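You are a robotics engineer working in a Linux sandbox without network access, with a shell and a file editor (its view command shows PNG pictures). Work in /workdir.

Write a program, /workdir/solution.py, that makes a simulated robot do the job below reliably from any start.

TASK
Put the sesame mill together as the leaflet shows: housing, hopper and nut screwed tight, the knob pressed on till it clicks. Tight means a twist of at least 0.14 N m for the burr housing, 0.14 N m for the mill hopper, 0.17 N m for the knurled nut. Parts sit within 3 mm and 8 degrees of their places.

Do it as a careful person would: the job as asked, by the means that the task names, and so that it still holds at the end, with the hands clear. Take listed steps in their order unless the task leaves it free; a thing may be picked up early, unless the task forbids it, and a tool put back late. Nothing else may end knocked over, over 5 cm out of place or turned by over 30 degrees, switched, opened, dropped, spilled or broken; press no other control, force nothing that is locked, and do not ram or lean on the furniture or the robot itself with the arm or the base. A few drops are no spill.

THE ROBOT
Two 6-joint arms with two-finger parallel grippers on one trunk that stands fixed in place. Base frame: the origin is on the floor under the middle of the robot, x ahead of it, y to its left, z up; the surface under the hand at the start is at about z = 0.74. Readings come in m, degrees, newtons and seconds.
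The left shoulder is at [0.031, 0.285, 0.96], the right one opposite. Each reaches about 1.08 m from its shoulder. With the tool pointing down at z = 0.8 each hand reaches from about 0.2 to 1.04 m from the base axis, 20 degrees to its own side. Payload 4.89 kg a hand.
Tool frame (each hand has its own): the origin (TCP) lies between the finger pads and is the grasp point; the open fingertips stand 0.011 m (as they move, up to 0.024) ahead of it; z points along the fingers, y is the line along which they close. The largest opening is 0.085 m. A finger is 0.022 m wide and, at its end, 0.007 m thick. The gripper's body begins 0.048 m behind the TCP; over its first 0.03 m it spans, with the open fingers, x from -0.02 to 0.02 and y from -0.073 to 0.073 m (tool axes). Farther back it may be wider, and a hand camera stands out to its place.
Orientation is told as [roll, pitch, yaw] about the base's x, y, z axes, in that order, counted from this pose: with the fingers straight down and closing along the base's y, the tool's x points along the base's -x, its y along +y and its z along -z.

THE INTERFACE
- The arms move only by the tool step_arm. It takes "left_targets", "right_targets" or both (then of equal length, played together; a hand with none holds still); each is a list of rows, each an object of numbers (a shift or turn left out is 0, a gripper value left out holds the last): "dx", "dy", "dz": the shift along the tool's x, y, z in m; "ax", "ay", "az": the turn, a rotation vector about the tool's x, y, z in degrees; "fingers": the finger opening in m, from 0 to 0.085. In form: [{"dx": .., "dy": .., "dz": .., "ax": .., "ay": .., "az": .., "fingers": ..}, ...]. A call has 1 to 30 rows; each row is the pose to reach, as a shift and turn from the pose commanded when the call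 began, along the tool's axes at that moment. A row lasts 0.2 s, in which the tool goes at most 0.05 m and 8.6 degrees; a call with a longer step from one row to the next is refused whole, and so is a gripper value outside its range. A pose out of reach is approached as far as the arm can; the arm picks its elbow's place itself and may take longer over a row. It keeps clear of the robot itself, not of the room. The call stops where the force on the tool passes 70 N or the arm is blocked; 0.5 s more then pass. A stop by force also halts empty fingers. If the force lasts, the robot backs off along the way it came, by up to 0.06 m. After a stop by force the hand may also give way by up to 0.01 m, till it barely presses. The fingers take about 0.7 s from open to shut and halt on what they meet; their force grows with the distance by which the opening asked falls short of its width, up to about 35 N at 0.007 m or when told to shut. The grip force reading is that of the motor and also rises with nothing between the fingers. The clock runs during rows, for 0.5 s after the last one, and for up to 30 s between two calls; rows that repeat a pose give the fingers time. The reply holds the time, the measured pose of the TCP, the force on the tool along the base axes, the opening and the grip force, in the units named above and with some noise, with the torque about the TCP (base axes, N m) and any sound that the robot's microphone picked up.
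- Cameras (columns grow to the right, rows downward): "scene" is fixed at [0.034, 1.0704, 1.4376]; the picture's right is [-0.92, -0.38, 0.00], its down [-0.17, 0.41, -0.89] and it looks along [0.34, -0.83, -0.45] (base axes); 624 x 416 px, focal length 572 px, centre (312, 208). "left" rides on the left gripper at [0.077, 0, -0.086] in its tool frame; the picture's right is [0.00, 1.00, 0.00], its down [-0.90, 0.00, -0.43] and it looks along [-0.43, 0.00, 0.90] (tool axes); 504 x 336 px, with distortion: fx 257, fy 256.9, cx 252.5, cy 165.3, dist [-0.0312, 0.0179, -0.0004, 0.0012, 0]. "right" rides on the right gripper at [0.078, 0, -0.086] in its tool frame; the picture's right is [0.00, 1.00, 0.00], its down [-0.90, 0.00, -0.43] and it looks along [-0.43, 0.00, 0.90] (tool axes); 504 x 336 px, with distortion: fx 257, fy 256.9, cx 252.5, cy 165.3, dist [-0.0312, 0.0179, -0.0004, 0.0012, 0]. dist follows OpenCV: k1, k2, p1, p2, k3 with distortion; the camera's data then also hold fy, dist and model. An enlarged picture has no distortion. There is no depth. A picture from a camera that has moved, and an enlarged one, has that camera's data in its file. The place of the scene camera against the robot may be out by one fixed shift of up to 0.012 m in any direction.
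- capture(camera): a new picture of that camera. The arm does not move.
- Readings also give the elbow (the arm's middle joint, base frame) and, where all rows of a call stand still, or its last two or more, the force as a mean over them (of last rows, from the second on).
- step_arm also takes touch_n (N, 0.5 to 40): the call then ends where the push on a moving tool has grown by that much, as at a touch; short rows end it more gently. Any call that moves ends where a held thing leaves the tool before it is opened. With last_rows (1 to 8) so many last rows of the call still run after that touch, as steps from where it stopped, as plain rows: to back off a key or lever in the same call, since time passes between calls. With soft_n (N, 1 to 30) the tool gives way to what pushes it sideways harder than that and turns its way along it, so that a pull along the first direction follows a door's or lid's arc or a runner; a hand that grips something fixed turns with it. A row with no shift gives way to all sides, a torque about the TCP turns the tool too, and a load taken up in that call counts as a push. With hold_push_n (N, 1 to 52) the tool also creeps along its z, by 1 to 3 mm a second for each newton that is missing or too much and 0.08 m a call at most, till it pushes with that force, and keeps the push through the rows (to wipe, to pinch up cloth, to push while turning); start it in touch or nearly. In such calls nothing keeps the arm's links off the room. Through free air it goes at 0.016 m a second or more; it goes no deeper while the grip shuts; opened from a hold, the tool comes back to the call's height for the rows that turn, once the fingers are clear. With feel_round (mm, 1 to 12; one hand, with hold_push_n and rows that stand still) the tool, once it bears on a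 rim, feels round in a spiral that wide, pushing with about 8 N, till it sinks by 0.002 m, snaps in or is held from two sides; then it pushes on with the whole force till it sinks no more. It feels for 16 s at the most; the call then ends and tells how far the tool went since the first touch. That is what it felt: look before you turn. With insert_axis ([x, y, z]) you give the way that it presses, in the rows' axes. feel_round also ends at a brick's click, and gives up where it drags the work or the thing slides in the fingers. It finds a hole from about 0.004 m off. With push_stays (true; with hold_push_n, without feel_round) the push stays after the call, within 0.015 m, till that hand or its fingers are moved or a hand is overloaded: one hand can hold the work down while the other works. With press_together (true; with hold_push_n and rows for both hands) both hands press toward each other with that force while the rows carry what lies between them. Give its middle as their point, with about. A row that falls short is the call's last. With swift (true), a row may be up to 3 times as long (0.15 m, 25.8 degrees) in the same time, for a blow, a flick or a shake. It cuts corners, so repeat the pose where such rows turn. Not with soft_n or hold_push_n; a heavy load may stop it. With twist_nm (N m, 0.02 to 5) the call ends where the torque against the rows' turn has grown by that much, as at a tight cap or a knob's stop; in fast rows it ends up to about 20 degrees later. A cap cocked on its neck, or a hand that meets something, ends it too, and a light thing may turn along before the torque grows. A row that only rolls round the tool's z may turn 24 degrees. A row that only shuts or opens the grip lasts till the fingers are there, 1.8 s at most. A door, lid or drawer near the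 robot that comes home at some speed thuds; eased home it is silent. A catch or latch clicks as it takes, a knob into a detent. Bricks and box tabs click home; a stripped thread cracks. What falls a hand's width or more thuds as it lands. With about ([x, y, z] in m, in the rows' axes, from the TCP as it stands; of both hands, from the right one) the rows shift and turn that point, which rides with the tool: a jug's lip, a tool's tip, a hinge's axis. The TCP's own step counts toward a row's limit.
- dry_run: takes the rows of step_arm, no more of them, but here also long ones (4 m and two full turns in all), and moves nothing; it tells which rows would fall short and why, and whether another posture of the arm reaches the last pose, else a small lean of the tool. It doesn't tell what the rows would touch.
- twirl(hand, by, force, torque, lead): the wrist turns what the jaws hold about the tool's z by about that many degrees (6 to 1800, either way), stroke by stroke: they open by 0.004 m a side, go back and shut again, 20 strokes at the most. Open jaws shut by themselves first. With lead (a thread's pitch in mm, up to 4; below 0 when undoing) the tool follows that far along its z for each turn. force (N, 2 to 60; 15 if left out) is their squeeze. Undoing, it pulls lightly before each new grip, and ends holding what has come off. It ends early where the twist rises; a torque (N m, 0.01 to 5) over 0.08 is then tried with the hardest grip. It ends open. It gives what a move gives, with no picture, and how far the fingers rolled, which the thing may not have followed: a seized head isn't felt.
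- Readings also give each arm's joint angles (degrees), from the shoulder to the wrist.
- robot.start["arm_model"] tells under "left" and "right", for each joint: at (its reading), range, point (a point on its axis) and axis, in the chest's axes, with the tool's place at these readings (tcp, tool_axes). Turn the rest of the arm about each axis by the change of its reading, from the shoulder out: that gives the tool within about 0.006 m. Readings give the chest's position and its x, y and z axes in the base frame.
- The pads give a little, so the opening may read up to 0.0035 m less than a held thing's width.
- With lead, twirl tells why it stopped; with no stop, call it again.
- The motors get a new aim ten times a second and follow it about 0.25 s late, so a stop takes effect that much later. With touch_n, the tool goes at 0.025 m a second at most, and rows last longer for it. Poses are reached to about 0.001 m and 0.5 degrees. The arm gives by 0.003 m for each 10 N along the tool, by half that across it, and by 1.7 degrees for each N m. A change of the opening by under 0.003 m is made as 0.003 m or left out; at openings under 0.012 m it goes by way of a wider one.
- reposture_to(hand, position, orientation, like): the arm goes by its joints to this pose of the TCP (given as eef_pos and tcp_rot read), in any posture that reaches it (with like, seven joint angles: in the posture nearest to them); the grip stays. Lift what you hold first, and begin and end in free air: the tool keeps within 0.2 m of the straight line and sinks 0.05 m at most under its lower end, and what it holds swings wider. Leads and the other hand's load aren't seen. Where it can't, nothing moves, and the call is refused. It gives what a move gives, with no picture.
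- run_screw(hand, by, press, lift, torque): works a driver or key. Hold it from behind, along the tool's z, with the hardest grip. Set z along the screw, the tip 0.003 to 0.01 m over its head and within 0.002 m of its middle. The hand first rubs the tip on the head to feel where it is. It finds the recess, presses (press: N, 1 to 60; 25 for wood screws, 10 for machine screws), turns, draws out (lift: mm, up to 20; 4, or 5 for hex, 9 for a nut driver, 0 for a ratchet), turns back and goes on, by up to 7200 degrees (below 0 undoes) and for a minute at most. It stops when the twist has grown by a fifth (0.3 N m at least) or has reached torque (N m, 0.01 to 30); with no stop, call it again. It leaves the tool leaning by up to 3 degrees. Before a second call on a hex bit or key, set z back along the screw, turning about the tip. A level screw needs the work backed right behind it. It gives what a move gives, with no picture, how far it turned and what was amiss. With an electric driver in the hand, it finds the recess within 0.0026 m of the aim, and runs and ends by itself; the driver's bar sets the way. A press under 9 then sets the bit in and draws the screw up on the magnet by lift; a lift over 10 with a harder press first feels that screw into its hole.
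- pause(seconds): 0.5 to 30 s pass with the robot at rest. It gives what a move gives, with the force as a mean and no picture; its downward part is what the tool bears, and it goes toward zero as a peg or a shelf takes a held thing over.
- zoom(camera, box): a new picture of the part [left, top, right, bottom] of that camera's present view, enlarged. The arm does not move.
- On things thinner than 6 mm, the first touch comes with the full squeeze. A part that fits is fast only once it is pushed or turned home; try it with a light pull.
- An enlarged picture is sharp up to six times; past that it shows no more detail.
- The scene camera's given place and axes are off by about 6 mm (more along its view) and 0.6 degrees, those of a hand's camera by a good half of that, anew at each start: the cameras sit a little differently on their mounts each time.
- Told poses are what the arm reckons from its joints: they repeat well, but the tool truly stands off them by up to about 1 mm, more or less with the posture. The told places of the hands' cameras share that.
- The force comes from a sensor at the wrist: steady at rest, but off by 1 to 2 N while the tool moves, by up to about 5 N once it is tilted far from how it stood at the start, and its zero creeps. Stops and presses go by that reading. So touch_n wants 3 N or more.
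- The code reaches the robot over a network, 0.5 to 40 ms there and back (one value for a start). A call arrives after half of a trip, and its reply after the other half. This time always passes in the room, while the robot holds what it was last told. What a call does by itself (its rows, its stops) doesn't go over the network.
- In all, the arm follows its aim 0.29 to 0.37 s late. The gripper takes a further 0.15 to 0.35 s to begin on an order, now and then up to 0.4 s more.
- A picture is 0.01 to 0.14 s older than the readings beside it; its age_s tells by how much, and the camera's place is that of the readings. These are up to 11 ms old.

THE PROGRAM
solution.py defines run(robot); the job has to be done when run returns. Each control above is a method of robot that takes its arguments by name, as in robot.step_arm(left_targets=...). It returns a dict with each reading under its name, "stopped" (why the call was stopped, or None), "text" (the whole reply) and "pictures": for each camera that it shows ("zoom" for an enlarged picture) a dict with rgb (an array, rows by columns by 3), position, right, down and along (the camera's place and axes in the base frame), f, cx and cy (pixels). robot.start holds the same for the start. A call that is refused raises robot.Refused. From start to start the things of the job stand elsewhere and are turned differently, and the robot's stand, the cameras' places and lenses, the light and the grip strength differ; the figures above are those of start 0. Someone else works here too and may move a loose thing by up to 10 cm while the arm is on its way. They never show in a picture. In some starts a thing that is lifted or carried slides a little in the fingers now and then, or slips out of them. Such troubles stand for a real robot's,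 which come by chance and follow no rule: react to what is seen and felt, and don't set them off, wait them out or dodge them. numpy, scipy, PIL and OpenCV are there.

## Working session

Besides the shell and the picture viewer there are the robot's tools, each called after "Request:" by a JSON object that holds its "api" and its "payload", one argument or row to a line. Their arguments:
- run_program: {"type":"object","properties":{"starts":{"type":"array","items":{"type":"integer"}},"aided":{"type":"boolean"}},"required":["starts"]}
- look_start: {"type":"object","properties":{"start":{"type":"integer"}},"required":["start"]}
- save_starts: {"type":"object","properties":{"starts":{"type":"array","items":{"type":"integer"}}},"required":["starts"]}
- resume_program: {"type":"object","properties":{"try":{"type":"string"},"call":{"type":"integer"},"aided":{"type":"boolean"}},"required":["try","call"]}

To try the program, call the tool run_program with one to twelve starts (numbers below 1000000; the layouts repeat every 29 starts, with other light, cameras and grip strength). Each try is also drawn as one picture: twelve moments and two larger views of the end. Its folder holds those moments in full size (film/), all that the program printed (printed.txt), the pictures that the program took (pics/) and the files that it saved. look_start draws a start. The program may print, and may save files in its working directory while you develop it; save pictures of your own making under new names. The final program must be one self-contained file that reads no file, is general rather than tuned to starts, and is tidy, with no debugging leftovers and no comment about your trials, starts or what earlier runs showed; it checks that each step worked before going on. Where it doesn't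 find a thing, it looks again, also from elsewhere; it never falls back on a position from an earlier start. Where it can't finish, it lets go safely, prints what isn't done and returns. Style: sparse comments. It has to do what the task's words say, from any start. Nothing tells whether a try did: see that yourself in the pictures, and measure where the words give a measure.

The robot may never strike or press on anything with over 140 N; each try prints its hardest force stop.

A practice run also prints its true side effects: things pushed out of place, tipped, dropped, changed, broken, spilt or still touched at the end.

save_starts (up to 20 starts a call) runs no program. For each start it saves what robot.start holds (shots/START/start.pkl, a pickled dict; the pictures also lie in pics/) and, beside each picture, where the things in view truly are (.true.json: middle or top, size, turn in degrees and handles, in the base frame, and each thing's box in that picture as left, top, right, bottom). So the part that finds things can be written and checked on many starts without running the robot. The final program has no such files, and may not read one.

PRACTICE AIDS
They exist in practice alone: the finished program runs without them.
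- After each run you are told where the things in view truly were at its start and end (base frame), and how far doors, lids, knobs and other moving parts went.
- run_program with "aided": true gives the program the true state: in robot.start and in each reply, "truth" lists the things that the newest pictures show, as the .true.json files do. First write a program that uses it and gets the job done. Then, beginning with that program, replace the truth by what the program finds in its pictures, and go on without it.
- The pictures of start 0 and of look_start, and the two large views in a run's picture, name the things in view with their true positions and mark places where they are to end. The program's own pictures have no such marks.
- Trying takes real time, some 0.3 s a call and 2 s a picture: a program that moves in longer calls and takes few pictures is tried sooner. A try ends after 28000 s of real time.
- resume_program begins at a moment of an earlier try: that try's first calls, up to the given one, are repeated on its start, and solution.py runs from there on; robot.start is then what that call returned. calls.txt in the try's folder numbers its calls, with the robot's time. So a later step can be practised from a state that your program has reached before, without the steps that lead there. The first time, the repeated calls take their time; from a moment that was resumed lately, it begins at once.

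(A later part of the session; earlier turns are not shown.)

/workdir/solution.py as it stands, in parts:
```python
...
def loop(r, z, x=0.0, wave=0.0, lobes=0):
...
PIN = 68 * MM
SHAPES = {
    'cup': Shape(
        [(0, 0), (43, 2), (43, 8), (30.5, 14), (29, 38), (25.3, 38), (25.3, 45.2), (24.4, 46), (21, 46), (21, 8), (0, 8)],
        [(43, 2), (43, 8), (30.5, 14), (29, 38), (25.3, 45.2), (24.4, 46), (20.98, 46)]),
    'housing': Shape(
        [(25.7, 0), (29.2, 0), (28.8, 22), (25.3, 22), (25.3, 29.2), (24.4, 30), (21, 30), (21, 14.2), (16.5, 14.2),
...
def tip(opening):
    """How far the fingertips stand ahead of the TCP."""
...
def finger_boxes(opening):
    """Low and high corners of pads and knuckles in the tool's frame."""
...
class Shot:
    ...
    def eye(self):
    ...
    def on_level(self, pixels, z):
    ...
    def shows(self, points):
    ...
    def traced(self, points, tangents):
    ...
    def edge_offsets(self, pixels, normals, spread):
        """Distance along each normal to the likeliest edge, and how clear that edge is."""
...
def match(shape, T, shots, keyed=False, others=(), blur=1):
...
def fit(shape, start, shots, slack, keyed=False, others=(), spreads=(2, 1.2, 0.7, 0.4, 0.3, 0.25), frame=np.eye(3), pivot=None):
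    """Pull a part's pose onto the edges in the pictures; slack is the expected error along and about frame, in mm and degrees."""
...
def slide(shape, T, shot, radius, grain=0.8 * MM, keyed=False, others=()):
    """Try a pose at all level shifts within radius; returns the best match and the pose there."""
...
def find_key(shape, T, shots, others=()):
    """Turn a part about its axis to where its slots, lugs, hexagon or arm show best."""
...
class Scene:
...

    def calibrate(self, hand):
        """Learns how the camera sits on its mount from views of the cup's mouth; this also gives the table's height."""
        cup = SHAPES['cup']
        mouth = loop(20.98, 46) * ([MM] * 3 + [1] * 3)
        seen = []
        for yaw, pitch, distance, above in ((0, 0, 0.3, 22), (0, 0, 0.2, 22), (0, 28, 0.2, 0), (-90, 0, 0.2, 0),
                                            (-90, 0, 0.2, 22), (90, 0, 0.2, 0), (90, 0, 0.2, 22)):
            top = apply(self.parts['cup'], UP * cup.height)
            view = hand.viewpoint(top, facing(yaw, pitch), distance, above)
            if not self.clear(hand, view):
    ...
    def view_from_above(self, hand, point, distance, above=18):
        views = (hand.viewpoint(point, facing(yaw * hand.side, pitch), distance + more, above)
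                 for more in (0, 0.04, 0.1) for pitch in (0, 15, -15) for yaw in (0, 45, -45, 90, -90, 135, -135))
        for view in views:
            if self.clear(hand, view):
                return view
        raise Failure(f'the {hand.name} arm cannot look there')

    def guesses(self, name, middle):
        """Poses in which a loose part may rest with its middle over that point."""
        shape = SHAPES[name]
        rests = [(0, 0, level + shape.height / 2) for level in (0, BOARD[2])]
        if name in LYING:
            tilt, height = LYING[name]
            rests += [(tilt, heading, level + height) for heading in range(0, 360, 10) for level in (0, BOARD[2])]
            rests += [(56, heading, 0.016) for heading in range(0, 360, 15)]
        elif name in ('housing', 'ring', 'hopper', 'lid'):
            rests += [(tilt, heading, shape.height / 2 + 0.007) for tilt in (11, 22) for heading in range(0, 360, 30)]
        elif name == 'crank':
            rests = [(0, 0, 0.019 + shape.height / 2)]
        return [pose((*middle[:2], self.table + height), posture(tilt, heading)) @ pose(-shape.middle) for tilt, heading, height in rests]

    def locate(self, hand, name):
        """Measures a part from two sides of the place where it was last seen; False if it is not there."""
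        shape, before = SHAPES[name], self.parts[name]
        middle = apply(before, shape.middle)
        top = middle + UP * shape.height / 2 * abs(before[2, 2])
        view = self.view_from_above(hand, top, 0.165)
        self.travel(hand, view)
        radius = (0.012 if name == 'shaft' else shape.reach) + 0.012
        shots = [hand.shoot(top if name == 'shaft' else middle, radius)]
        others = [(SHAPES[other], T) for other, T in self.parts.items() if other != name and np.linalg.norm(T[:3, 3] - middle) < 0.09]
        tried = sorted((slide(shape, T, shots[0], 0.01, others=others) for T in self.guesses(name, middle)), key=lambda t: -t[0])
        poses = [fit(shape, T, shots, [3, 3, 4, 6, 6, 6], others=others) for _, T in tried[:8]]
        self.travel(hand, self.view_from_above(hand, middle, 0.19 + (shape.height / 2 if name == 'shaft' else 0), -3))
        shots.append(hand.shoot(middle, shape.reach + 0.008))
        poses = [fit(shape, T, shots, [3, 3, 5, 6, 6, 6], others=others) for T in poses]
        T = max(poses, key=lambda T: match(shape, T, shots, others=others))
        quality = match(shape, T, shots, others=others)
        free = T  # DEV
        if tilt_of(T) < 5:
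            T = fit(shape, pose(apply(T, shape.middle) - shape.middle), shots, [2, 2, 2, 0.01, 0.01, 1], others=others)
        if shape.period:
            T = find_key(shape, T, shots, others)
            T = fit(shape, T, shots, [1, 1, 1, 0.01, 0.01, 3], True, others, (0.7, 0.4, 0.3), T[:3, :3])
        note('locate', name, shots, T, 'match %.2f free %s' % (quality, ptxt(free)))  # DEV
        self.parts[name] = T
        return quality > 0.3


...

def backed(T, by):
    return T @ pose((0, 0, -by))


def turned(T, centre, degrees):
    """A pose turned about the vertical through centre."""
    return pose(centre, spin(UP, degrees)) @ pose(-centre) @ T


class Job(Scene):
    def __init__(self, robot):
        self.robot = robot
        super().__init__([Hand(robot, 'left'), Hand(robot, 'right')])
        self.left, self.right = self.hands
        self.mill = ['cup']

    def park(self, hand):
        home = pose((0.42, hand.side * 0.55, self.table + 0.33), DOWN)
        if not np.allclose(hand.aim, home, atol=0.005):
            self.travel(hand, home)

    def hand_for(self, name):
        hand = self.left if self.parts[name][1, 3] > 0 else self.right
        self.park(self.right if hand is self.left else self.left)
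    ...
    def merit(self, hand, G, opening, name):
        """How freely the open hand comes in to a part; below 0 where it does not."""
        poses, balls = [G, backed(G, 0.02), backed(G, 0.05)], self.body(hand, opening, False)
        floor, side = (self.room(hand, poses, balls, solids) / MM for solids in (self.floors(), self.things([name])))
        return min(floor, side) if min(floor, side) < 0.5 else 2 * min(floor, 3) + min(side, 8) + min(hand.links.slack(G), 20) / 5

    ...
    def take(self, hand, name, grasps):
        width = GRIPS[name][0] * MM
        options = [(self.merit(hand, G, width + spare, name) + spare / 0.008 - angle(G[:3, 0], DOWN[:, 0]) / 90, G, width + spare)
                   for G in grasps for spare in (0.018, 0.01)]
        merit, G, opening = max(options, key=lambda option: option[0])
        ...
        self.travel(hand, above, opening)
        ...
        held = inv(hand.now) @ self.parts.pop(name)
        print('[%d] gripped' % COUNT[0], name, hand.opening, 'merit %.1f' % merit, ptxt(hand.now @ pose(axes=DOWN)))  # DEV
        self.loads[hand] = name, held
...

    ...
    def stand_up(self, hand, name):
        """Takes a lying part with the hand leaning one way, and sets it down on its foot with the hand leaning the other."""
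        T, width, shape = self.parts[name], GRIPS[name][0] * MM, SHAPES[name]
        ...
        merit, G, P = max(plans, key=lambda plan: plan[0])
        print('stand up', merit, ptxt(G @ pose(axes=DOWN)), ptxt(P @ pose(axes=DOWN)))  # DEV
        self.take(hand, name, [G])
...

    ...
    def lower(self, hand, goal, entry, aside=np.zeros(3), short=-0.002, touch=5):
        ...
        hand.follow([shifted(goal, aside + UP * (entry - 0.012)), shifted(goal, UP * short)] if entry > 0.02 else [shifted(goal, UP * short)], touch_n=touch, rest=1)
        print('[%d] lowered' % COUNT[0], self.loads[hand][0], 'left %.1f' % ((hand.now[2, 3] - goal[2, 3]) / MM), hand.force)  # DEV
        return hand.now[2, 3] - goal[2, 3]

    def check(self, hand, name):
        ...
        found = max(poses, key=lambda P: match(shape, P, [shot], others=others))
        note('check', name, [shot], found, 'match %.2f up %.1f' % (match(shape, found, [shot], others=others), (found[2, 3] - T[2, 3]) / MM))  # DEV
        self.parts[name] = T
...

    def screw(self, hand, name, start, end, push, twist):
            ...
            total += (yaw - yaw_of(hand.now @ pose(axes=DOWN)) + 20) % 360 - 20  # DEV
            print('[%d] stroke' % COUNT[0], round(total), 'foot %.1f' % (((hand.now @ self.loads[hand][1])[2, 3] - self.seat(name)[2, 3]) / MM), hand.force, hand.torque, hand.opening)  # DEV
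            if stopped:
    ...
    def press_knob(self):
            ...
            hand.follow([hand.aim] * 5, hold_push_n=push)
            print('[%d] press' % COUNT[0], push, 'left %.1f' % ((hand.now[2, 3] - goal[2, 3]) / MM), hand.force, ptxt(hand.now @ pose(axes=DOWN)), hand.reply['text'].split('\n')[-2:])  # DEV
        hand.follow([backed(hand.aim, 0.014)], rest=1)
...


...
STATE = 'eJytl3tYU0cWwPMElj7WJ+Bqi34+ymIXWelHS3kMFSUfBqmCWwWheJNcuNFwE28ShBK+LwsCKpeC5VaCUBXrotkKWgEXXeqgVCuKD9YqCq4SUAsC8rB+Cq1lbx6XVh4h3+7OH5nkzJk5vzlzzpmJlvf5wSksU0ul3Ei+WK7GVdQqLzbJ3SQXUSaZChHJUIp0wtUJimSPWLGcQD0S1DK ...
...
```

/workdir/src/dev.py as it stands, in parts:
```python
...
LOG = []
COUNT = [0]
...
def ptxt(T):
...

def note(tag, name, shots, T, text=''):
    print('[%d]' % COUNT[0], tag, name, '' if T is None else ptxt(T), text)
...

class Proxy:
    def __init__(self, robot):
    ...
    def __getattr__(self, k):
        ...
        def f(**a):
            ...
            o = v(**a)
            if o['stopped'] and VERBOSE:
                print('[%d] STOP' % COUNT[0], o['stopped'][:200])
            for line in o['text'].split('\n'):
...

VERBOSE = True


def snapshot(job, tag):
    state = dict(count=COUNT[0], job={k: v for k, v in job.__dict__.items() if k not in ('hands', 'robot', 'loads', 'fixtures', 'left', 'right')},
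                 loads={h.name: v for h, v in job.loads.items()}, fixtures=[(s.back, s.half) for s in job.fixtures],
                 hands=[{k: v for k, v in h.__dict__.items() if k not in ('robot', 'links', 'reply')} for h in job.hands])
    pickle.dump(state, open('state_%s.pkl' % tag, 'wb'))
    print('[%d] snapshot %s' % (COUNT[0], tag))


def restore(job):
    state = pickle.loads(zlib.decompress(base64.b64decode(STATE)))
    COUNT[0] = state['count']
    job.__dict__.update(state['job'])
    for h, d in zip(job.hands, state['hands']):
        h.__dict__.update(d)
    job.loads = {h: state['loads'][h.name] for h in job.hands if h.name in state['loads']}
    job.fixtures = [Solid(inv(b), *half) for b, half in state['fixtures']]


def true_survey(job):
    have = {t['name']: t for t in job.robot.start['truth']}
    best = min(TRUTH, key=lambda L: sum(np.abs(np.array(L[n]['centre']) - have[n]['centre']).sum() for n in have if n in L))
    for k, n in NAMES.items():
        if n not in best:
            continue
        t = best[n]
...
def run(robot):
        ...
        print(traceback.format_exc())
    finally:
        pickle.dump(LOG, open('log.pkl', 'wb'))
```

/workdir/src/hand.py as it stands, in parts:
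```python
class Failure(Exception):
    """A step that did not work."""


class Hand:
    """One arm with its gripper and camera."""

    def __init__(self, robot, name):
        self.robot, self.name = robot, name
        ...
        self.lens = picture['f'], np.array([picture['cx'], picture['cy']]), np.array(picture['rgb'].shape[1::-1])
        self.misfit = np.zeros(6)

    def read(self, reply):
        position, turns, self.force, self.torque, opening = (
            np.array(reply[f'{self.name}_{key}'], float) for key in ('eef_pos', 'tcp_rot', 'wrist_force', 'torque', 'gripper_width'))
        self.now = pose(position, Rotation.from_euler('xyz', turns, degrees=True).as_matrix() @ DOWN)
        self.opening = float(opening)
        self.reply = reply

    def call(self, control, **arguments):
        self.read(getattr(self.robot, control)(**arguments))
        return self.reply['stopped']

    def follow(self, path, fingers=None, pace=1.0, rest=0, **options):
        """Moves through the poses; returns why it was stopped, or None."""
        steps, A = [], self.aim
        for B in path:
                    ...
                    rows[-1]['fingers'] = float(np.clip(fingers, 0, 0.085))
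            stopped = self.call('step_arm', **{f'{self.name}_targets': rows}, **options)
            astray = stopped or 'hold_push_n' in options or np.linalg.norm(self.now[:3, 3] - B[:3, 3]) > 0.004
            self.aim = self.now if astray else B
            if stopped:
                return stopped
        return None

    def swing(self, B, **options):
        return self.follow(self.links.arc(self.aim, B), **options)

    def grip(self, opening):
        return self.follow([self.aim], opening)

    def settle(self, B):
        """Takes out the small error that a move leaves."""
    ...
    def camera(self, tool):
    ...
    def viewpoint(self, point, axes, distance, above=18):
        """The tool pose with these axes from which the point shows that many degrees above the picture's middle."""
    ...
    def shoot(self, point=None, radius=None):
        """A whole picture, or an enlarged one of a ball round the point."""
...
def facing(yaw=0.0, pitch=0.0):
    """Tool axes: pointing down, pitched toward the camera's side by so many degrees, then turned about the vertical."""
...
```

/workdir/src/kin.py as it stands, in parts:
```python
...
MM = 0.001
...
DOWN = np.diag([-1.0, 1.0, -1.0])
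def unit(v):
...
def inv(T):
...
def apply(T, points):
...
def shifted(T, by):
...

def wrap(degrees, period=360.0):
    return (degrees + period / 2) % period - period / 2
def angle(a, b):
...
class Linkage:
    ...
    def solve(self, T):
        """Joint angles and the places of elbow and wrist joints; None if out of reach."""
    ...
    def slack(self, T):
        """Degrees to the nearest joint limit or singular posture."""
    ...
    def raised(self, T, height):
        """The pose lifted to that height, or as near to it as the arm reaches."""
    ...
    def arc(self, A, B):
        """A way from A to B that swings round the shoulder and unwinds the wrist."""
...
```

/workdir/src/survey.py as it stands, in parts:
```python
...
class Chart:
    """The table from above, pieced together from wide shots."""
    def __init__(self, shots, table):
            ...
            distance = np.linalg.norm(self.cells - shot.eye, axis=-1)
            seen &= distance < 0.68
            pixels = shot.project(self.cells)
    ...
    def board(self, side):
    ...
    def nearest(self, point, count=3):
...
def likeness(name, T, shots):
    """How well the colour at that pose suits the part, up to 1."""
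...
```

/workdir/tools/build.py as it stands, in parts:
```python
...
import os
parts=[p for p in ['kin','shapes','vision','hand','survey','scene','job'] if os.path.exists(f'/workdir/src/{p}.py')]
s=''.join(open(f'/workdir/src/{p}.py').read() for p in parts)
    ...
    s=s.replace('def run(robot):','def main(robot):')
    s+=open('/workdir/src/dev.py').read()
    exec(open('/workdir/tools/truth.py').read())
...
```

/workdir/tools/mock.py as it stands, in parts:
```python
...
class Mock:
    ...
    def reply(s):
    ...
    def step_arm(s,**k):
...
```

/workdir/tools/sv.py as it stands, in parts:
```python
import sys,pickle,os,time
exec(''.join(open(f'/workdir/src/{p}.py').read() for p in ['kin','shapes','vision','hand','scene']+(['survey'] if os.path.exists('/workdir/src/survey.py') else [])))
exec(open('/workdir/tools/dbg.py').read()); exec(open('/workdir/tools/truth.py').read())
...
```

```bash
cd /workdir && cp -r src src_old && python - <<'EOF'
p='/workdir/src/hand.py'; s=open(p).read()
s=s.replace('''    """A step that did not work."""

''','''    """A step that did not work."""


class Dropped(Failure):
    """The held part has left the fingers."""

''')
s=s.replace("""        self.misfit = np.zeros(6)
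""","""        self.misfit = np.zeros(6)
        self.part, self.held = None, np.eye(4)
        self.snapped = False
""")
s=s.replace("""        self.opening = float(opening)
        self.reply = reply

    def call(self, control, **arguments):
        self.read(getattr(self.robot, control)(**arguments))
        return self.reply['stopped']
""","""        self.opening = float(opening)

    @property
    def yaw(self):
        return yaw_of(self.now @ pose(axes=DOWN))

    @property
    def load(self):
        return self.now @ self.held
""")
s=s.replace("""            stopped = self.call('step_arm', **{f'{self.name}_targets': rows}, **options)
            astray = stopped or 'hold_push_n' in options or np.linalg.norm(self.now[:3, 3] - B[:3, 3]) > 0.004
            self.aim = self.now if astray else B
            if stopped:
                return stopped
        return None

    def swing(self, B, **options):
        return self.follow(self.links.arc(self.aim, B), **options)

    def grip(self, opening):
        return self.follow([self.aim], opening)
""","""            reply = self.robot.step_arm(**{f'{self.name}_targets': rows}, **options)
            self.read(reply)
            self.snapped |= any(line.startswith('heard') and ('snap' in line or 'click' in line) for line in reply['text'].splitlines())
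            stopped = reply['stopped']
            astray = stopped or 'hold_push_n' in options or np.linalg.norm(self.now[:3, 3] - B[:3, 3]) > 0.004
            self.aim = self.now if astray else B
            if stopped and self.part and 'left the tool' in stopped:
                raise Dropped(f'the {self.part} slipped out')
            if stopped:
                return stopped
        return None

    def grip(self, opening):
        self.follow([self.aim], opening)

    def push(self, force, rows=3):
        self.follow([self.aim] * rows, hold_push_n=force)

    def ease(self):
        \"\"\"Takes off a push, whose aim lies deeper than the tool by the arm's give.\"\"\"
        if self.force[2] > 4:
            self.follow([backed(self.aim, self.force[2] * 0.45 * MM)], rest=1)
            self.aim = self.now
""")
open(p,'w').write(s)

p='/workdir/src/kin.py'; s=open(p).read()
s=s.replace('''def wrap(degrees''','''def backed(T, by):
    return T @ pose((0, 0, -by))


def turned(T, centre, degrees):
    """A pose turned about the vertical through centre."""
    return pose(centre, spin(UP, degrees)) @ pose(-centre) @ T


def posture(tilt, heading):
    """Axes of a part whose top leans by tilt toward the heading."""
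    return spin(UP, heading) @ spin([0, 1, 0], tilt)


def yaw_of(T):
    return np.degrees(np.arctan2(T[1, 0], T[0, 0]))


def tilt_of(T):
    return angle(T[:3, 2], UP)


def wrap(degrees''')
open(p,'w').write(s)
EOF
cat > src/scene.py <<'EOF'


BOARD = 0.14, 0.13, 0.009


class Solid:
    """A box, or with two half sizes a cylinder, round the origin of T."""

    def __init__(self, T, *half):
        self.back, self.half = inv(T), np.array(half)

    def distance(self, points):
        q = apply(self.back, points)
        if len(self.half) == 2:
            q = np.c_[np.hypot(q[:, 0], q[:, 1]), q[:, 2]]
        q = abs(q) - self.half
        return np.linalg.norm(np.maximum(q, 0), axis=1) + np.minimum(q.max(1), 0)


def solids_of(name, T):
    shape = SHAPES[name]
    if name == 'cup':
        return [Solid(T @ pose((0, 0, 0.006)), 0.043, 0.006), Solid(T @ pose(shape.middle), 0.03, 0.023)]
    if name == 'shaft':
        return [Solid(T @ pose(shape.middle), 0.004, shape.height / 2), Solid(T @ pose((0, 0, 0.012)), 0.007, 0.002)]
    found = [Solid(T @ pose(shape.middle), shape.radius, shape.height / 2)]
    if name == 'ring':
        found.append(Solid(T @ pose(shape.middle), 0.0243, 0.003, 0.003))
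    if name == 'crank':
        found += [Solid(T @ pose((0.04, 0, 0.002)), 0.034, 0.006, 0.002), Solid(T @ pose((PIN, 0, 0.01)), 0.003, 0.008)]
    return found


def hull(opening):
    """Balls (x, y, z, r) that fill out the gripper and its camera, in the tool's frame."""
    balls = []
    for low, high in [*finger_boxes(opening), [(-0.02, -0.04, -0.08), (0.02, 0.04, -0.048)]]:
        ticks = [np.linspace(a, b, int((b - a) / 0.009) + 2) for a, b in zip(low, high)]
        balls.append(np.stack(np.meshgrid(*ticks, [0]), -1).reshape(-1, 4))
    body = [(0, 0, z, 0.04) for z in np.arange(-0.11, -0.24, -0.025)]
    return np.vstack(balls + body + [(0.08, 0, -0.096, 0.024), (0.055, 0, -0.115, 0.018)])


def points_of(name, T):
    """Points all over a part at pose T."""
    shape = SHAPES[name]
    return apply(T, np.vstack([shape.rims[::4, :3], shape.keys[::4, :3], shape.skin, np.outer(np.linspace(0, 2, 12), shape.middle)]))


class Scene:
    """Where things are, and how to move among them."""

    def __init__(self, robot):
        self.hands = self.left, self.right = Hand(robot, 'left'), Hand(robot, 'right')
        self.table = 0.74
        self.parts = {}
        self.boards = []
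        # till the table has been charted, anything as tall as the shaft may stand anywhere
        self.fixtures = [self.blanket(0.11)]

    def blanket(self, height):
        return Solid(pose((0, 0, self.table + height - 1)), 3, 3, 1)

    def floors(self):
        return [self.blanket(0)] + [Solid(pose((x, y, self.table), spin(UP, yaw)), *BOARD) for x, y, yaw in self.boards]

    def things(self, without=None):
        return self.fixtures + [solid for name, T in self.parts.items() if name != without for solid in solids_of(name, T)]

    def levels(self, point, margin=0.0):
        """The heights of table and boards within margin of a point."""
        gap = min((np.max(abs(apply(board.back, point)[:2]) - BOARD[:2]) for board in self.floors()[1:]), default=1)
        return [self.table] * bool(gap >= -margin) + [self.table + BOARD[2]] * bool(gap < margin)

    def body(self, hand, opening=None):
        balls = hull(hand.opening if opening is None else opening)
        if hand.part:
            balls = np.vstack([balls, np.insert(points_of(hand.part, hand.held), 3, 0.002, 1)])
        return balls

    def room(self, hand, poses, balls, solids):
        """The least gap between the arm and the solids over these poses; below 0 where one is out of reach."""
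        if min(hand.links.slack(T) for T in poses) < 2:
            return -1.0
        points, radii = [], []
        for T in poses:
            elbow, *wrist = hand.links.solve(T)[1]
            points += [apply(T, balls[:, :3]), wrist, np.linspace(elbow, wrist[0], 6)]
            radii += [balls[:, 3], [0.06] * 3, [0.05] * 6]
        points, radii = np.vstack(points), np.concatenate(radii)
        return min((solid.distance(points) - radii).min() for solid in solids)

    def clear(self, hand, T):
        return self.room(hand, [T], self.body(hand), self.things() + [self.blanket(0.03)]) > 0.015

    def route(self, hand, A, B, opening=None):
        """The lowest clear way from A to B: up, across and down."""
        balls, solids = self.body(hand, opening), self.things() + [self.blanket(0.022 if hand.part else 0.047)]
        for height in np.arange(min(A[2, 3], B[2, 3]), self.table + 0.5, 0.015):
            a, b = hand.links.raised(A, height), hand.links.raised(B, height)
            if self.room(hand, [a, b], balls, solids) > 0.014:
                way = [hand.links.raised(T, height) for T in hand.links.arc(a, b)]
                if self.room(hand, way, balls, solids) > 0.014:
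                    return [a] * 3 * (a is not A) + way + [b, B] * (b is not B)
        raise Failure(f'the {hand.name} arm finds no clear way')

    def travel(self, hand, B, opening=None):
        if opening is None and np.allclose(hand.aim, B, atol=0.001):
            return
        stopped = hand.follow(self.route(hand, hand.aim, B, opening), opening, rest=2)
        if stopped or np.linalg.norm(hand.now[:3, 3] - B[:3, 3]) > 0.015:
            raise Failure(f'the {hand.name} arm did not arrive ({stopped or "out of reach"})')

    def park(self, hand):
        self.travel(hand, pose((0.42, hand.side * 0.55, self.table + 0.33), DOWN))

    def other(self, hand):
        return self.right if hand is self.left else self.left
EOF
cat > src/search.py <<'EOF'


# the tilts at which a loose part comes to rest, the small ones on a board's edge
TILTS = {
    'cup': (0,), 'housing': (0, 11, 22), 'shaft': (0,), 'cone': (0,), 'ring': (0, 12, 24), 'sleeve': (0, 90), 'hopper': (0, 11, 22),
    'lid': (0, 11, 22), 'crank': (0,), 'nut': (0,), 'knob': (0, 56, 83)}


def middle_of(name, T):
    return apply(T, SHAPES[name].middle)


def best_of(scored):
    return max(scored, key=lambda entry: entry[0])


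class Search(Scene):
    """Finding and measuring the parts with the hands' cameras."""

    def calibrate(self, hand):
        """Learns how the camera sits on its mount from views of the cup's mouth; this also gives the table's height."""
        cup = SHAPES['cup']
        mouth = loop(20.98, 46) * ([MM] * 3 + [1] * 3)
        seen = []
        self.park(self.other(hand))
        for yaw, pitch, distance, above in ((0, 0, 0.3, 22), (0, 0, 0.2, 22), (0, 28, 0.2, 0), (-90, 0, 0.205, 0),
                                            (-90, 0, 0.2, 22), (90, 0, 0.205, 0), (90, 0, 0.2, 22)):
            top = apply(self.parts['cup'], UP * cup.height)
            view = hand.viewpoint(top, facing(yaw, pitch), distance, above)
            if not self.clear(hand, view):
                continue
            self.travel(hand, view)
            shot = hand.shoot(top, 0.036 if seen else 0.055)
            T = fit(cup, slide(cup, self.parts['cup'], [shot], 0.012 if seen else 0.025)[1], [shot], [3, 3, 5, 0.5, 0.5, 1])
            note('calibrate', 'cup', [shot], T, 'match %.2f' % match(cup, T, [shot]), True)  # DEV
            if match(cup, T, [shot]) < 0.25:
                raise Failure('the cup is not where it was')
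            if not seen:
                self.parts['cup'] = pose((*T[:2, 3], self.table))
            points = apply(T, mouth[:, :3])
            _, pixels, normals = shot.traced(points[shot.shows(points)], mouth[shot.shows(points), 3:])
            offsets, clear = shot.edge_offsets(pixels, normals, 2.5)
            seen.append((shot, (pixels + normals * offsets[:, None])[clear > 0.3]))

        def gaps(x):
            hand.misfit = x[:6] * MM
            found = [x[:6] * 0.02]
            for shot, pixels in seen:
                shot.camera = hand.camera(shot.tool)
                found.append(np.linalg.norm(shot.on_level(pixels, x[8] * MM)[:, :2] / MM - x[6:8], axis=1) - 20.98)
            return np.concatenate(found)

        best = least_squares(gaps, np.r_[hand.misfit, top] / MM, loss='soft_l1', f_scale=0.15)
        print('calibrate', hand.name, len(seen), best.x.round(2), round(np.percentile(abs(gaps(best.x)), 90), 3))  # DEV
        if np.percentile(abs(gaps(best.x)), 90) > 0.6 or len(seen) < 4:
            hand.misfit = np.zeros(6)
            raise Failure(f'the views of the {hand.name} camera do not agree')
        self.parts['cup'] = pose(best.x[6:] * MM - UP * cup.height)
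        self.table = self.parts['cup'][2, 3]

    def survey(self, ahead, aside):
        """Wide shots from high up, in rows that end well short of the wall behind the leaflet."""
        farthest = max(self.parts['cup'][0, 3] + 0.2 if 'cup' in self.parts else 0, 0.62)
        shots = []
        for hand in self.hands:
            self.park(self.other(hand))
            for x in np.arange(0.27 + ahead, min(farthest, 0.85), 0.14)[::-1 if hand.aim[0, 3] > 0.45 else 1]:
                view = pose((x, hand.side * aside, self.table + 0.32), DOWN)
                if self.clear(hand, view):
                    self.travel(hand, view)
                    shots.append(hand.shoot())
        note('survey', '', shots, None, quiet=True)  # DEV
        return Chart(shots, self.table)

    def furnish(self, chart):
        """Takes the boards, the leaflet and the wall from the chart."""
        self.boards = [(*B[:2, 3], yaw_of(B)) for B in map(chart.board, (1, -1))]
        edge = shifted(chart.leaflet(self.parts['cup'][:3, 3]), UP * self.table)
        self.fixtures = [Solid(edge @ pose(axes=posture(36, 0)) @ pose((0.1, 0, 0.165)), 0.1, 0.21, 0.165),
                         Solid(pose((edge[0, 3] + 1.27, 0, 1)), 1, 3, 3)]
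        print('boards', np.round(self.boards, 3).tolist(), 'leaflet', ptxt(edge))  # DEV

    def guesses(self, name, middle, rough=False):
        """Poses in which a loose part may rest with its middle over that point."""
        shape, found = SHAPES[name], []
        r, z = (shape.section - [0, shape.height / 2]).T
        levels = self.levels(middle, 0 if rough else 0.03)
        for tilt in TILTS[name]:
            if rough and 0 < tilt < 60:
                continue
            height = (r * np.sin(np.radians(tilt)) - z * np.cos(np.radians(tilt))).max()
            step = 10 if name == 'crank' else 360 if tilt == 0 else 30 if tilt < 40 or rough and name == 'knob' else 15
            for level in [self.table + 0.019] + levels * (not rough) if name == 'crank' else [self.table] if 0 < tilt < 60 else levels:
                found += [pose((*middle[:2], level + height), posture(tilt, heading)) @ pose(-shape.middle) for heading in range(0, 360, step)]
        return found

    def near(self, name, point):
        return [(SHAPES[other], T) for other, T in self.parts.items() if other != name and np.linalg.norm(T[:2, 3] - point[:2]) < 0.09]

    def candidates(self, name, shot, middle, radius, step, count):
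        """The poses round a point that suit an enlarged picture best."""
        shape, keyed, others = SHAPES[name], name == 'crank', self.near(name, middle)
        tried = sorted((slide(shape, T, [shot], radius, step, keyed, others) for T in self.guesses(name, middle)), key=lambda t: -t[0])
        return [fit(shape, T, [shot], [3, 3, 3, 6, 6, 6], keyed, others) for _, T in tried[:count]]

    def taken(self, name, T):
        """Whether a known thing is in the way of this pose."""
        return min(solid.distance(points_of(name, T)).min() for solid in self.things(name)) < -0.003

    def leads(self, chart, names):
        """Likely poses of the parts in the wide shots, the likeliest first."""
        found = []
        leaflet = self.fixtures[0].distance(chart.cells.reshape(-1, 3) + UP * 0.05).reshape(chart.corners.shape) < 0.03
        for spot in chart.spots(~leaflet | (not self.boards), 48):
            shots = chart.nearest(spot)
            for name in names * bool(shots):
                shape = SHAPES[name]
                radius = max(0.014 + 0.7 * shape.radius, 0.02)
                value, T = best_of(slide(shape, T, shots, radius, 0.002, name == 'crank') for T in self.guesses(name, spot, True))
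                found.append((value * likeness(name, T, shots), name, T))
        return [lead[1:] for lead in sorted(found, key=lambda lead: -lead[0]) if lead[0] > 0.08]

    def glance(self, chart, point, names):
        """Enlarges a place from the nearest survey pose; returns the merit, name and pose of the part that suits it best."""
        wide = chart.nearest(point)
        hand = self.left if wide[0].tool[1, 3] > 0 else self.right
        self.travel(hand, wide[0].tool)
        shot = hand.shoot(point, 0.07 if {'shaft', 'crank'} & set(names) else 0.05)
        scored = [(match(SHAPES[name], T, [shot], name == 'crank', self.near(name, point)) * np.sqrt(likeness(name, T, wide)), name, T)
                  for name in names for T in self.candidates(name, shot, point, 0.018, 0.0015, 3) if not self.taken(name, T)]
        merit, name, T = best_of(scored + [(0, None, None)])
        note('glance', name, [shot], T, '%.2f | ' % merit + ' '.join('%s %.2f' % (n, max([s[0] for s in scored if s[1] == n] + [0])) for n in names if n != name))  # DEV
        return merit, name, T

    def find(self, names):
        """Searches the table for those of the parts whose places are not known, if need be again from elsewhere."""
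        for ahead, aside in ((0, 0.27), (0.06, 0.42), (0.03, 0.16)):
            missing = [name for name in names if name not in self.parts]
            if not missing:
                return
            chart = self.survey(ahead, aside)
            if 'cup' in self.parts and not self.boards:
                self.furnish(chart)
            looks = []
            for name, T in self.leads(chart, missing):
                point = middle_of(name, T)
                if name in self.parts or self.taken(name, T) or not chart.nearest(point) or len(looks) > 2 * len(missing) + 6:
                    continue
                if sum(np.linalg.norm(point - before) < 0.012 for before in looks) > 0:
                    continue
                looks.append(point)
                merit, name, T = self.glance(chart, point, [name for name in missing if name not in self.parts])
                if merit > 0.36:
                    self.parts[name] = T

    def view_from_above(self, hand, point, distance, above=18):
        views = (hand.viewpoint(point, facing(yaw * hand.side, pitch), distance + more, above)
                 for more in (0, 0.04, 0.1) for pitch in (0, 15, -15) for yaw in (0, 45, -45, 90, -90, 135, -135))
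        for view in views:
            if self.clear(hand, view):
                return view
        raise Failure(f'the {hand.name} arm cannot look there')

    def locate(self, hand, name):
        """Measures a part from two sides of the place where it was last seen."""
        shape, before, keyed = SHAPES[name], self.parts[name], name == 'crank'
        middle, others = middle_of(name, before), self.near(name, before[:3, 3])
        top = middle + UP * shape.height / 2 * abs(before[2, 2])
        self.travel(hand, self.view_from_above(hand, top, 0.165))
        shots = [hand.shoot(top if name == 'shaft' else middle, 0.06 if keyed else (0.012 if name == 'shaft' else shape.reach) + 0.012)]
        poses = self.candidates(name, shots[0], middle, 0.012, 0.0008, 8)
        self.travel(hand, self.view_from_above(hand, middle, 0.19 + (shape.height / 2 if name == 'shaft' else 0), -3))
        shots.append(hand.shoot(middle, 0.06 if keyed else shape.reach + 0.008))
        poses = [fit(shape, T, shots, [3, 3, 5, 6, 6, 6], keyed, others) for T in poses]
        T = max(poses, key=lambda T: match(shape, T, shots, keyed, others))
        free = T  # DEV
        if tilt_of(T) < 4:
            T = fit(shape, pose(middle_of(name, T) - shape.middle, spin(UP, yaw_of(T))), shots, [2, 2, 2, 0.01, 0.01, 1], keyed, others)
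        if shape.period:
            T = fit(shape, find_key(shape, T, shots, others), shots, [1, 1, 1, 0.01, 0.01, 3], True, others, (0.7, 0.4, 0.3), T[:3, :3])
        quality = [match(shape, T, [shot], True, others) for shot in shots]
        note('locate', name, shots, T, 'match %.2f %.2f free %s' % (*quality, ptxt(free)))  # DEV
        self.parts[name] = T
        if min(quality) < 0.33:
            del self.parts[name]
            raise Failure(f'the {name} is not where it was')
EOF
cat > src/job.py <<'EOF'


ORDER = ['housing', 'shaft', 'cone', 'ring', 'sleeve', 'hopper', 'lid', 'crank', 'nut', 'knob']
# width, height of the fingertips over the part's foot (mm), directions in which the jaws may close
ROUND = range(0, 360, 15)
GRIPS = {
    'housing': (58, 6, ROUND), 'shaft': (7, 72, range(0, 360, 60)), 'cone': (18, 15, range(0, 360, 60)), 'ring': (40.8, 18, ROUND),
    'sleeve': (15, 25, ROUND), 'hopper': (58, 30, ROUND), 'lid': (58, 8.5, ROUND), 'crank': (19, 3, (90,)),
    'nut': (24, 3.5, ROUND), 'knob': (24, 12, ROUND)}
# height of each part's foot in the finished mill (mm)
SEATS = {'cup': 0, 'housing': 38.2, 'shaft': 39.2, 'cone': 53, 'ring': 52.4, 'sleeve': 77.8, 'hopper': 60.6, 'lid': 103.7, 'crank': 123.4,
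         'nut': 135.2, 'knob': 127}
# pitch, and height over the seat at which the thread begins (mm)
THREADS = {'housing': (3, 4.6), 'hopper': (3, 4.6), 'nut': (1, 6.6)}
MATES = {'cone': 'shaft', 'crank': 'shaft', 'ring': 'housing'}


def width_of(name):
    return GRIPS[name][0] * MM


class Handling(Search):
    """Picking parts up and setting them down."""

    def __init__(self, robot):
        super().__init__(robot)
        self.origins = {}
        self.blocked = []

    def merit(self, hand, G, opening, name):
        """How freely the open hand comes in to a part; below 0 where it does not."""
        poses, balls = [G, backed(G, 0.02), backed(G, 0.05)], hull(opening)
        floor, side = (self.room(hand, poses, balls, solids) / MM for solids in (self.floors(), self.things(name)))
        tried = sum(np.linalg.norm(G[:3, 3] - B[:3, 3]) < 0.01 and abs(G[:3, 1] @ B[:3, 1]) > 0.8 for B in self.blocked)
        ease = min(floor, side) if min(floor, side) < 0.5 else 2 * min(floor, 3) + min(side, 8) + min(hand.links.slack(G), 20) / 5
        return ease - 12 * tried

    def grasps(self, name):
        _, height, directions = GRIPS[name]
        return [self.parts[name] @ pose((0, 0, height * MM + tip(width_of(name))), spin(UP, direction - 90) @ DOWN) for direction in directions]

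    def depth(self, name, held, opening):
        """How far the hand backs off till its fingertips are clear of the part."""
        return tip(opening) - points_of(name, held)[:, 2].min() + 0.009

    def take(self, hand, name, grasps):
        width = width_of(name)
        merit, G, opening = best_of((self.merit(hand, G, width + spare, name) + spare / 0.008 - angle(G[:3, 0], DOWN[:, 0]) / 90, G, width + spare)
                                    for G in grasps for spare in (0.018, 0.01))
        above = backed(G, self.depth(name, inv(G) @ self.parts[name], opening))
        self.travel(hand, above, opening)
        hand.settle(above)
        hand.follow([G], touch_n=4, rest=1)
        if np.linalg.norm(hand.now[:3, 3] - G[:3, 3]) < 0.002:
            hand.settle(G)
            hand.grip(0)
        print('[%d] gripped' % COUNT[0], name, hand.opening, 'merit %.1f' % merit, ptxt(hand.now @ pose(axes=DOWN)))  # DEV
        if abs(hand.opening - width) > 0.003:
            self.blocked.append(G)
            hand.grip(max(opening, hand.opening + 0.008))
            hand.follow([above], pace=0.5)
            raise Failure(f'the {name} was not gripped')
        hand.part, hand.held = name, inv(hand.now) @ self.parts.pop(name)
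        hand.follow([shifted(hand.aim, UP * 0.025)], pace=0.5, rest=1)

    def let_go(self, hand):
        hand.ease()
        name, hand.part = hand.part, None
        self.parts[name] = hand.load
        hand.grip(width_of(name) + 0.012)
        hand.aim = hand.now
        hand.follow([backed(hand.aim, self.depth(name, hand.held, hand.opening))], pace=0.5)

    def inspect(self, hand):
        """Measures how the part sits in the fingers, where it may have slid."""
        shape = SHAPES[hand.part]
        shot = hand.shoot(middle_of(hand.part, hand.load), shape.reach + 0.008)
        axes = shot.tool[:3, :3]
        kept = fit(shape, shot.tool @ hand.held, [shot], [0.06, 0.3, 0.06, 0.1, 0.1, 2], True, frame=axes)
        slips = (pose((x * MM, 0, z * MM), spin([0, 1, 0], turn)) for x in (-3, 0, 3) for z in (0, 4, 8) for turn in (-8, 0, 8))
        tried = sorted((shot.tool @ slip @ hand.held for slip in slips), key=lambda T: -match(shape, T, [shot], True, blur=4))
        slid = (fit(shape, T, [shot], [2, 0.5, 3, 1, 5, 3], True, frame=axes) for T in tried[:6])
        quality, T = best_of([(match(shape, kept, [shot], True) + 0.08, kept)] + [(match(shape, T, [shot], True), T) for T in slid])
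        note('held', hand.part, [shot], T, '%s match %.2f %s -> %s' % ('kept' if T is kept else 'SLID', match(shape, T, [shot], True), ptxt(pose(axes=DOWN) @ hand.held), ptxt(pose(axes=DOWN) @ inv(shot.tool) @ T)))  # DEV
        if hand.opening < width_of(hand.part) - 0.005:
            raise Dropped(f'the {hand.part} slipped out')
        if quality < 0.25:
            raise Failure(f'the {hand.part} sits askew in the fingers')
        hand.held = inv(shot.tool) @ T

    def set_down(self, hand, rest):
        """Lowers the held part to a resting pose and lets go."""
        self.travel(hand, shifted(rest @ inv(hand.held), UP * 0.02))
        try:
            self.inspect(hand)
        except Failure as trouble:
            if isinstance(trouble, Dropped):
                raise
        goal = rest @ inv(hand.held)
        hand.follow([shifted(goal, UP * 0.015)], rest=1)
        hand.follow([shifted(goal, -UP * 0.003)], touch_n=3)
        self.let_go(hand)

    def stand_up(self, hand, name):
        """Takes a lying part with the hand leaning one way, and sets it down on its foot with the hand leaning the other."""
        T, width, shape = self.parts[name], width_of(name), SHAPES[name]
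        T = self.parts[name] = pose(T[:3, 3], posture(tilt_of(T), np.degrees(np.arctan2(T[1, 2], T[0, 2]))))
        spots = [middle_of(name, T) + spin(UP, heading) @ [far, 0, 0] for far in (0, 0.03, 0.05) for heading in range(0, 360 if far else 1, 45)]
        spots = [np.r_[spot[:2], self.levels(spot)] for spot in spots if len(self.levels(spot, shape.radius + 0.01)) == 1]
        spots = [spot for spot in spots if min(solid.distance(spot[None])[0] for solid in self.things(name)) > shape.radius + 0.015] or spots
        plans = []
        for slant, flip in ((58, 180), (54, 180), (50, 180), (25, 0), (30, 0), (35, 0)):
            reach = 0.011 * np.sin(np.radians(slant)) + shape.height * 0.5 - 0.009
            grasps = [T @ backed(pose((depth * MM, 0, reach), facing(0, slant) @ spin(UP, flip)), tip(width)) for depth in range(5, -5, -1)]
            ease, G = best_of((self.merit(hand, G, width + 0.01, name), G) for G in grasps)
            for k, spot in enumerate(spots[:4]):
                for rest in (pose(spot, spin(UP, yaw)) for yaw in range(0, 360, 30)):
                    P = rest @ inv(T) @ G
                    plans.append((min(ease, self.merit(hand, P, width + 0.012, name)) - angle(G[:3, 0], P[:3, 0]) / 200 - k / 2, G, rest))
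        merit, G, self.origins[name] = best_of(plans)
        print('stand up', merit, ptxt(G @ pose(axes=DOWN)), ptxt(self.origins[name] @ inv(T) @ G @ pose(axes=DOWN)))  # DEV
        self.take(hand, name, [G])
        self.set_down(hand, self.origins[name])


class Job(Handling):
    """Putting the mill together on its cup."""

    def __init__(self, robot):
        super().__init__(robot)
        self.mill = ['cup']

    @property
    def axis(self):
        return self.parts['cup'][:3, 3]

    def seat(self, name, yaw=0.0):
        return pose(self.axis + UP * SEATS[name] * MM, spin(UP, yaw))

    def top(self):
        return self.table + max(SEATS[name] * MM + SHAPES[name].height for name in self.mill)

    def others(self, name):
        return [(SHAPES[other], self.parts[other]) for other in self.mill if other != name]

    def fetch(self, name):
        """Picks a part up, upright and from above; returns the hand."""
        for _ in range(4):
            self.find([name])
            if name not in self.parts:
                raise Failure(f'the {name} was not found')
            side = -self.parts['crank'][1, 0] if name == 'nut' else self.parts[name][1, 3]
            hand = self.left if side > 0 else self.right
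            self.park(self.other(hand))
            if self.parts[name][2, 3] < self.table + 0.045:
                self.locate(hand, name)
                self.origins[name] = self.parts[name]
            if tilt_of(self.parts[name]) < 40:
                self.take(hand, name, self.grasps(name))
                return hand
            self.stand_up(hand, name)
        raise Failure(f'the {name} does not stay upright')

    def shift_mill(self, by):
        for name in self.mill:
            self.parts[name] = shifted(self.parts[name], by * [1, 1, 0])

    def widest(self):
        return next(name for name in ('lid', 'hopper', 'housing', 'cup') if name in self.mill)

    def measure_mill(self, hand):
        """Whether the mill shows near its known place, which is then corrected."""
        name = self.widest()
        shape, T = SHAPES[name], self.parts[name]
        shot = hand.shoot(apply(T, UP * shape.height), 0.04)
        self.shift_mill(slide(shape, T, [shot], 0.01, others=self.others(name))[1][:3, 3] - T[:3, 3])
        start, others = self.parts[name], self.others(name)
        found = fit(shape, start, [shot], [2, 2, 0.05, 0.05, 0.05, 0.1], others=others)
        if shape.period and 'ring' not in self.mill:
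            found = fit(shape, find_key(shape, found, [shot], others), [shot], [1, 1, 0.05, 0.05, 0.05, 3], True, others, (0.7, 0.4, 0.3))
        note('mill', name, [shot], found, 'match %.2f' % match(shape, found, [shot], others=others))  # DEV
        self.shift_mill(found[:3, 3] - start[:3, 3])
        self.parts[name] = self.seat(name, yaw_of(found))
        return match(shape, found, [shot], others=others) > 0.35

    def find_mill(self, hand):
        name = self.widest()
        shape, T = SHAPES[name], self.parts[name]
        self.travel(hand, self.view_from_above(hand, np.r_[self.axis[:2], self.top()], 0.3, 22))
        shot = hand.shoot(T[:3, 3], 0.17)
        value, found = slide(shape, T, [shot], 0.13, 0.002, others=self.others(name))
        note('find', name, [shot], found, 'match %.2f' % value)  # DEV
        self.shift_mill(found[:3, 3] - T[:3, 3])

    def measure_shaft(self, hand):
        shape = SHAPES['tip']
        T = self.seat('shaft', yaw_of(self.parts['shaft']))
        foot = T[:3, 3]
        shot = hand.shoot(apply(T, UP * shape.height), 0.012)
        T = slide(shape, T, [shot], 0.007, 0.25 * MM)[1]
        T = fit(shape, T, [shot], [1, 1, 0.1, 0.05, 0.05, 0.1], spreads=(0.5, 0.3, 0.2))
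        T = fit(shape, find_key(shape, T, [shot]), [shot], [1, 1, 0.1, 0.05, 0.05, 5], True, spreads=(0.3, 0.2, 0.15))
        note('shaft', 'tip', [shot], T, 'match %.2f' % match(shape, T, [shot], True))  # DEV
        lean = np.cross(UP, unit(apply(T, UP * shape.height) - foot))
        self.parts['shaft'] = pose(foot, spin(lean, 180 / np.pi) @ spin(UP, yaw_of(T)))

    def measure_crank(self, hand):
        """The crank's direction, and how far it droops on the shaft."""
        shape, others = SHAPES['crank'], self.others('crank')
        shot = hand.shoot(apply(self.parts['crank'], np.array([PIN / 2, 0, 0])), 0.05)
        droops = (self.seat('crank') @ pose(axes=posture(droop, heading)) for heading in range(0, 360, 3) for droop in (0, 6))
        tried = sorted(droops, key=lambda T: -match(shape, T, [shot], True, others, 4))
        poses = [fit(shape, T, [shot], [1.5, 1.5, 0.1, 0.3, 1, 3], True, others, frame=T[:3, :3]) for T in tried[:4]]
        quality, self.parts['crank'] = best_of((match(shape, T, [shot], True, others), T) for T in poses)
        note('crank', 'crank', [shot], self.parts['crank'], 'match %.2f' % quality)  # DEV

    def place_of(self, name):
        """Where the part's foot comes to rest."""
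        if name == 'knob':
            return apply(self.parts['crank'], np.array([PIN, 0, 0.0035]))
        return self.seat(name)[:3, 3]

    def tool_yaw(self, hand):
        """A yaw for the tool at which the held part fits its mate; the crank is to point to the hand that will hold it."""
        name, grip = hand.part, yaw_of(pose(axes=DOWN) @ hand.held)
        if name == 'nut':
            return yaw_of(self.parts['crank'])
        wanted = wrap(self.crank_heading() - grip) if name == 'crank' else 0
        if name in MATES:
            return wanted + wrap(yaw_of(self.parts[MATES[name]]) - grip - wanted, SHAPES[MATES[name]].period)
        return wanted

    def crank_heading(self):
        return -95 if 'nut' in self.parts and self.parts['nut'][1, 3] > 0.15 else 95

    def sight(self, hand):
        """Brings the camera over the part's place, with the part beside it, and measures both."""
        name = hand.part
        for attempt in range(3):
            height = self.top() + points_of(name, hand.held)[:, 2].max() + 0.018
            views = (pose(np.r_[self.place_of(name)[:2], height], facing(self.tool_yaw(hand) + turn)) @ pose((-0.058, 0, 0))
                     for turn in (0, 60, -60, 90, -90))
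            view = next((view for view in views if self.clear(hand, view)), None)
            if view is None:
                raise Failure(f'the {hand.name} arm does not reach the mill')
            self.travel(hand, view)
            if self.measure_mill(hand):
                break
            self.find_mill(hand)
        else:
            raise Failure('the mill was not found')
        if name in ('cone', 'sleeve', 'lid', 'crank', 'nut'):
            self.measure_shaft(hand)
        if 'crank' in self.mill:
            self.measure_crank(hand)
        self.inspect(hand)

    def bring(self, hand):
        """Lowers the held part on to its place, or as near as the shaft's tip lets the hand come."""
        name = hand.part
        start = THREADS[name][1] * MM if name in THREADS else 0
        for attempt in range(3):
            self.sight(hand)
            place = self.place_of(name)
            lean = self.parts['shaft'][:3, 2] * [0.1, 0.1, 0] * (name in ('cone', 'sleeve', 'lid', 'crank', 'nut')) if 'shaft' in self.mill else 0
            goal = pose(place, spin(UP, self.tool_yaw(hand) + yaw_of(pose(axes=DOWN) @ hand.held))) @ inv(hand.held)
            entry = 0.016 if name == 'knob' else self.top() - place[2]
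            palm = self.top() + 0.0015 - (goal[2, 3] + 0.048)
            above = shifted(goal, lean + UP * (entry + 0.005))
            self.travel(hand, above)
            hand.settle(above)
            path = [shifted(goal, lean + UP * (entry - 0.012))] * int(entry > 0.02)
            touched = hand.follow(path + [shifted(goal, lean * (name == 'nut') + UP * max(palm, start - 0.005))], touch_n=5, rest=1)
            left = hand.now[2, 3] - goal[2, 3]
            print('[%d] lowered' % COUNT[0], name, 'left %.1f' % (left / MM), 'palm %.1f' % (palm / MM), bool(touched), hand.force)  # DEV
            if left < max(palm, start) + 0.0022 and (touched or palm > -0.003):
                return
            hand.follow([above], pace=0.5)
        raise Failure(f'the {name} does not go into its place')

    def confirm(self, hand, name):
        """Looks whether a part that was let go over its seat has sunk on to it."""
        shape, others, released = SHAPES[name], self.others(name), self.parts[name]
        seat = self.seat(name, yaw_of(released))
        shot = hand.shoot(middle_of(name, seat), shape.reach + 0.012)
        poses = [fit(shape, shifted(seat, UP * up * MM), [shot], [0.2, 0.2, 3, 0.3, 0.3, 3], True, others, (1, 0.6, 0.3)) for up in (0, 2, 4, 6, 8)]
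        quality, T = best_of((match(shape, T, [shot], True, others), T) for T in poses)
        note('check', name, [shot], T, 'match %.2f up %.1f' % (quality, (T[2, 3] - seat[2, 3]) / MM))  # DEV
        if T[2, 3] - seat[2, 3] > 0.0025 and quality > 0.25:
            self.parts[name] = T
            raise Failure(f'the {name} has not sunk to its seat')

    def done(self, name):
        self.parts[name] = pose(self.place_of(name), spin(UP, yaw_of(self.parts[name])))
        self.mill.append(name)

    def set_in(self, name):
        hand = self.fetch(name)
        self.bring(hand)
        if name == 'crank':
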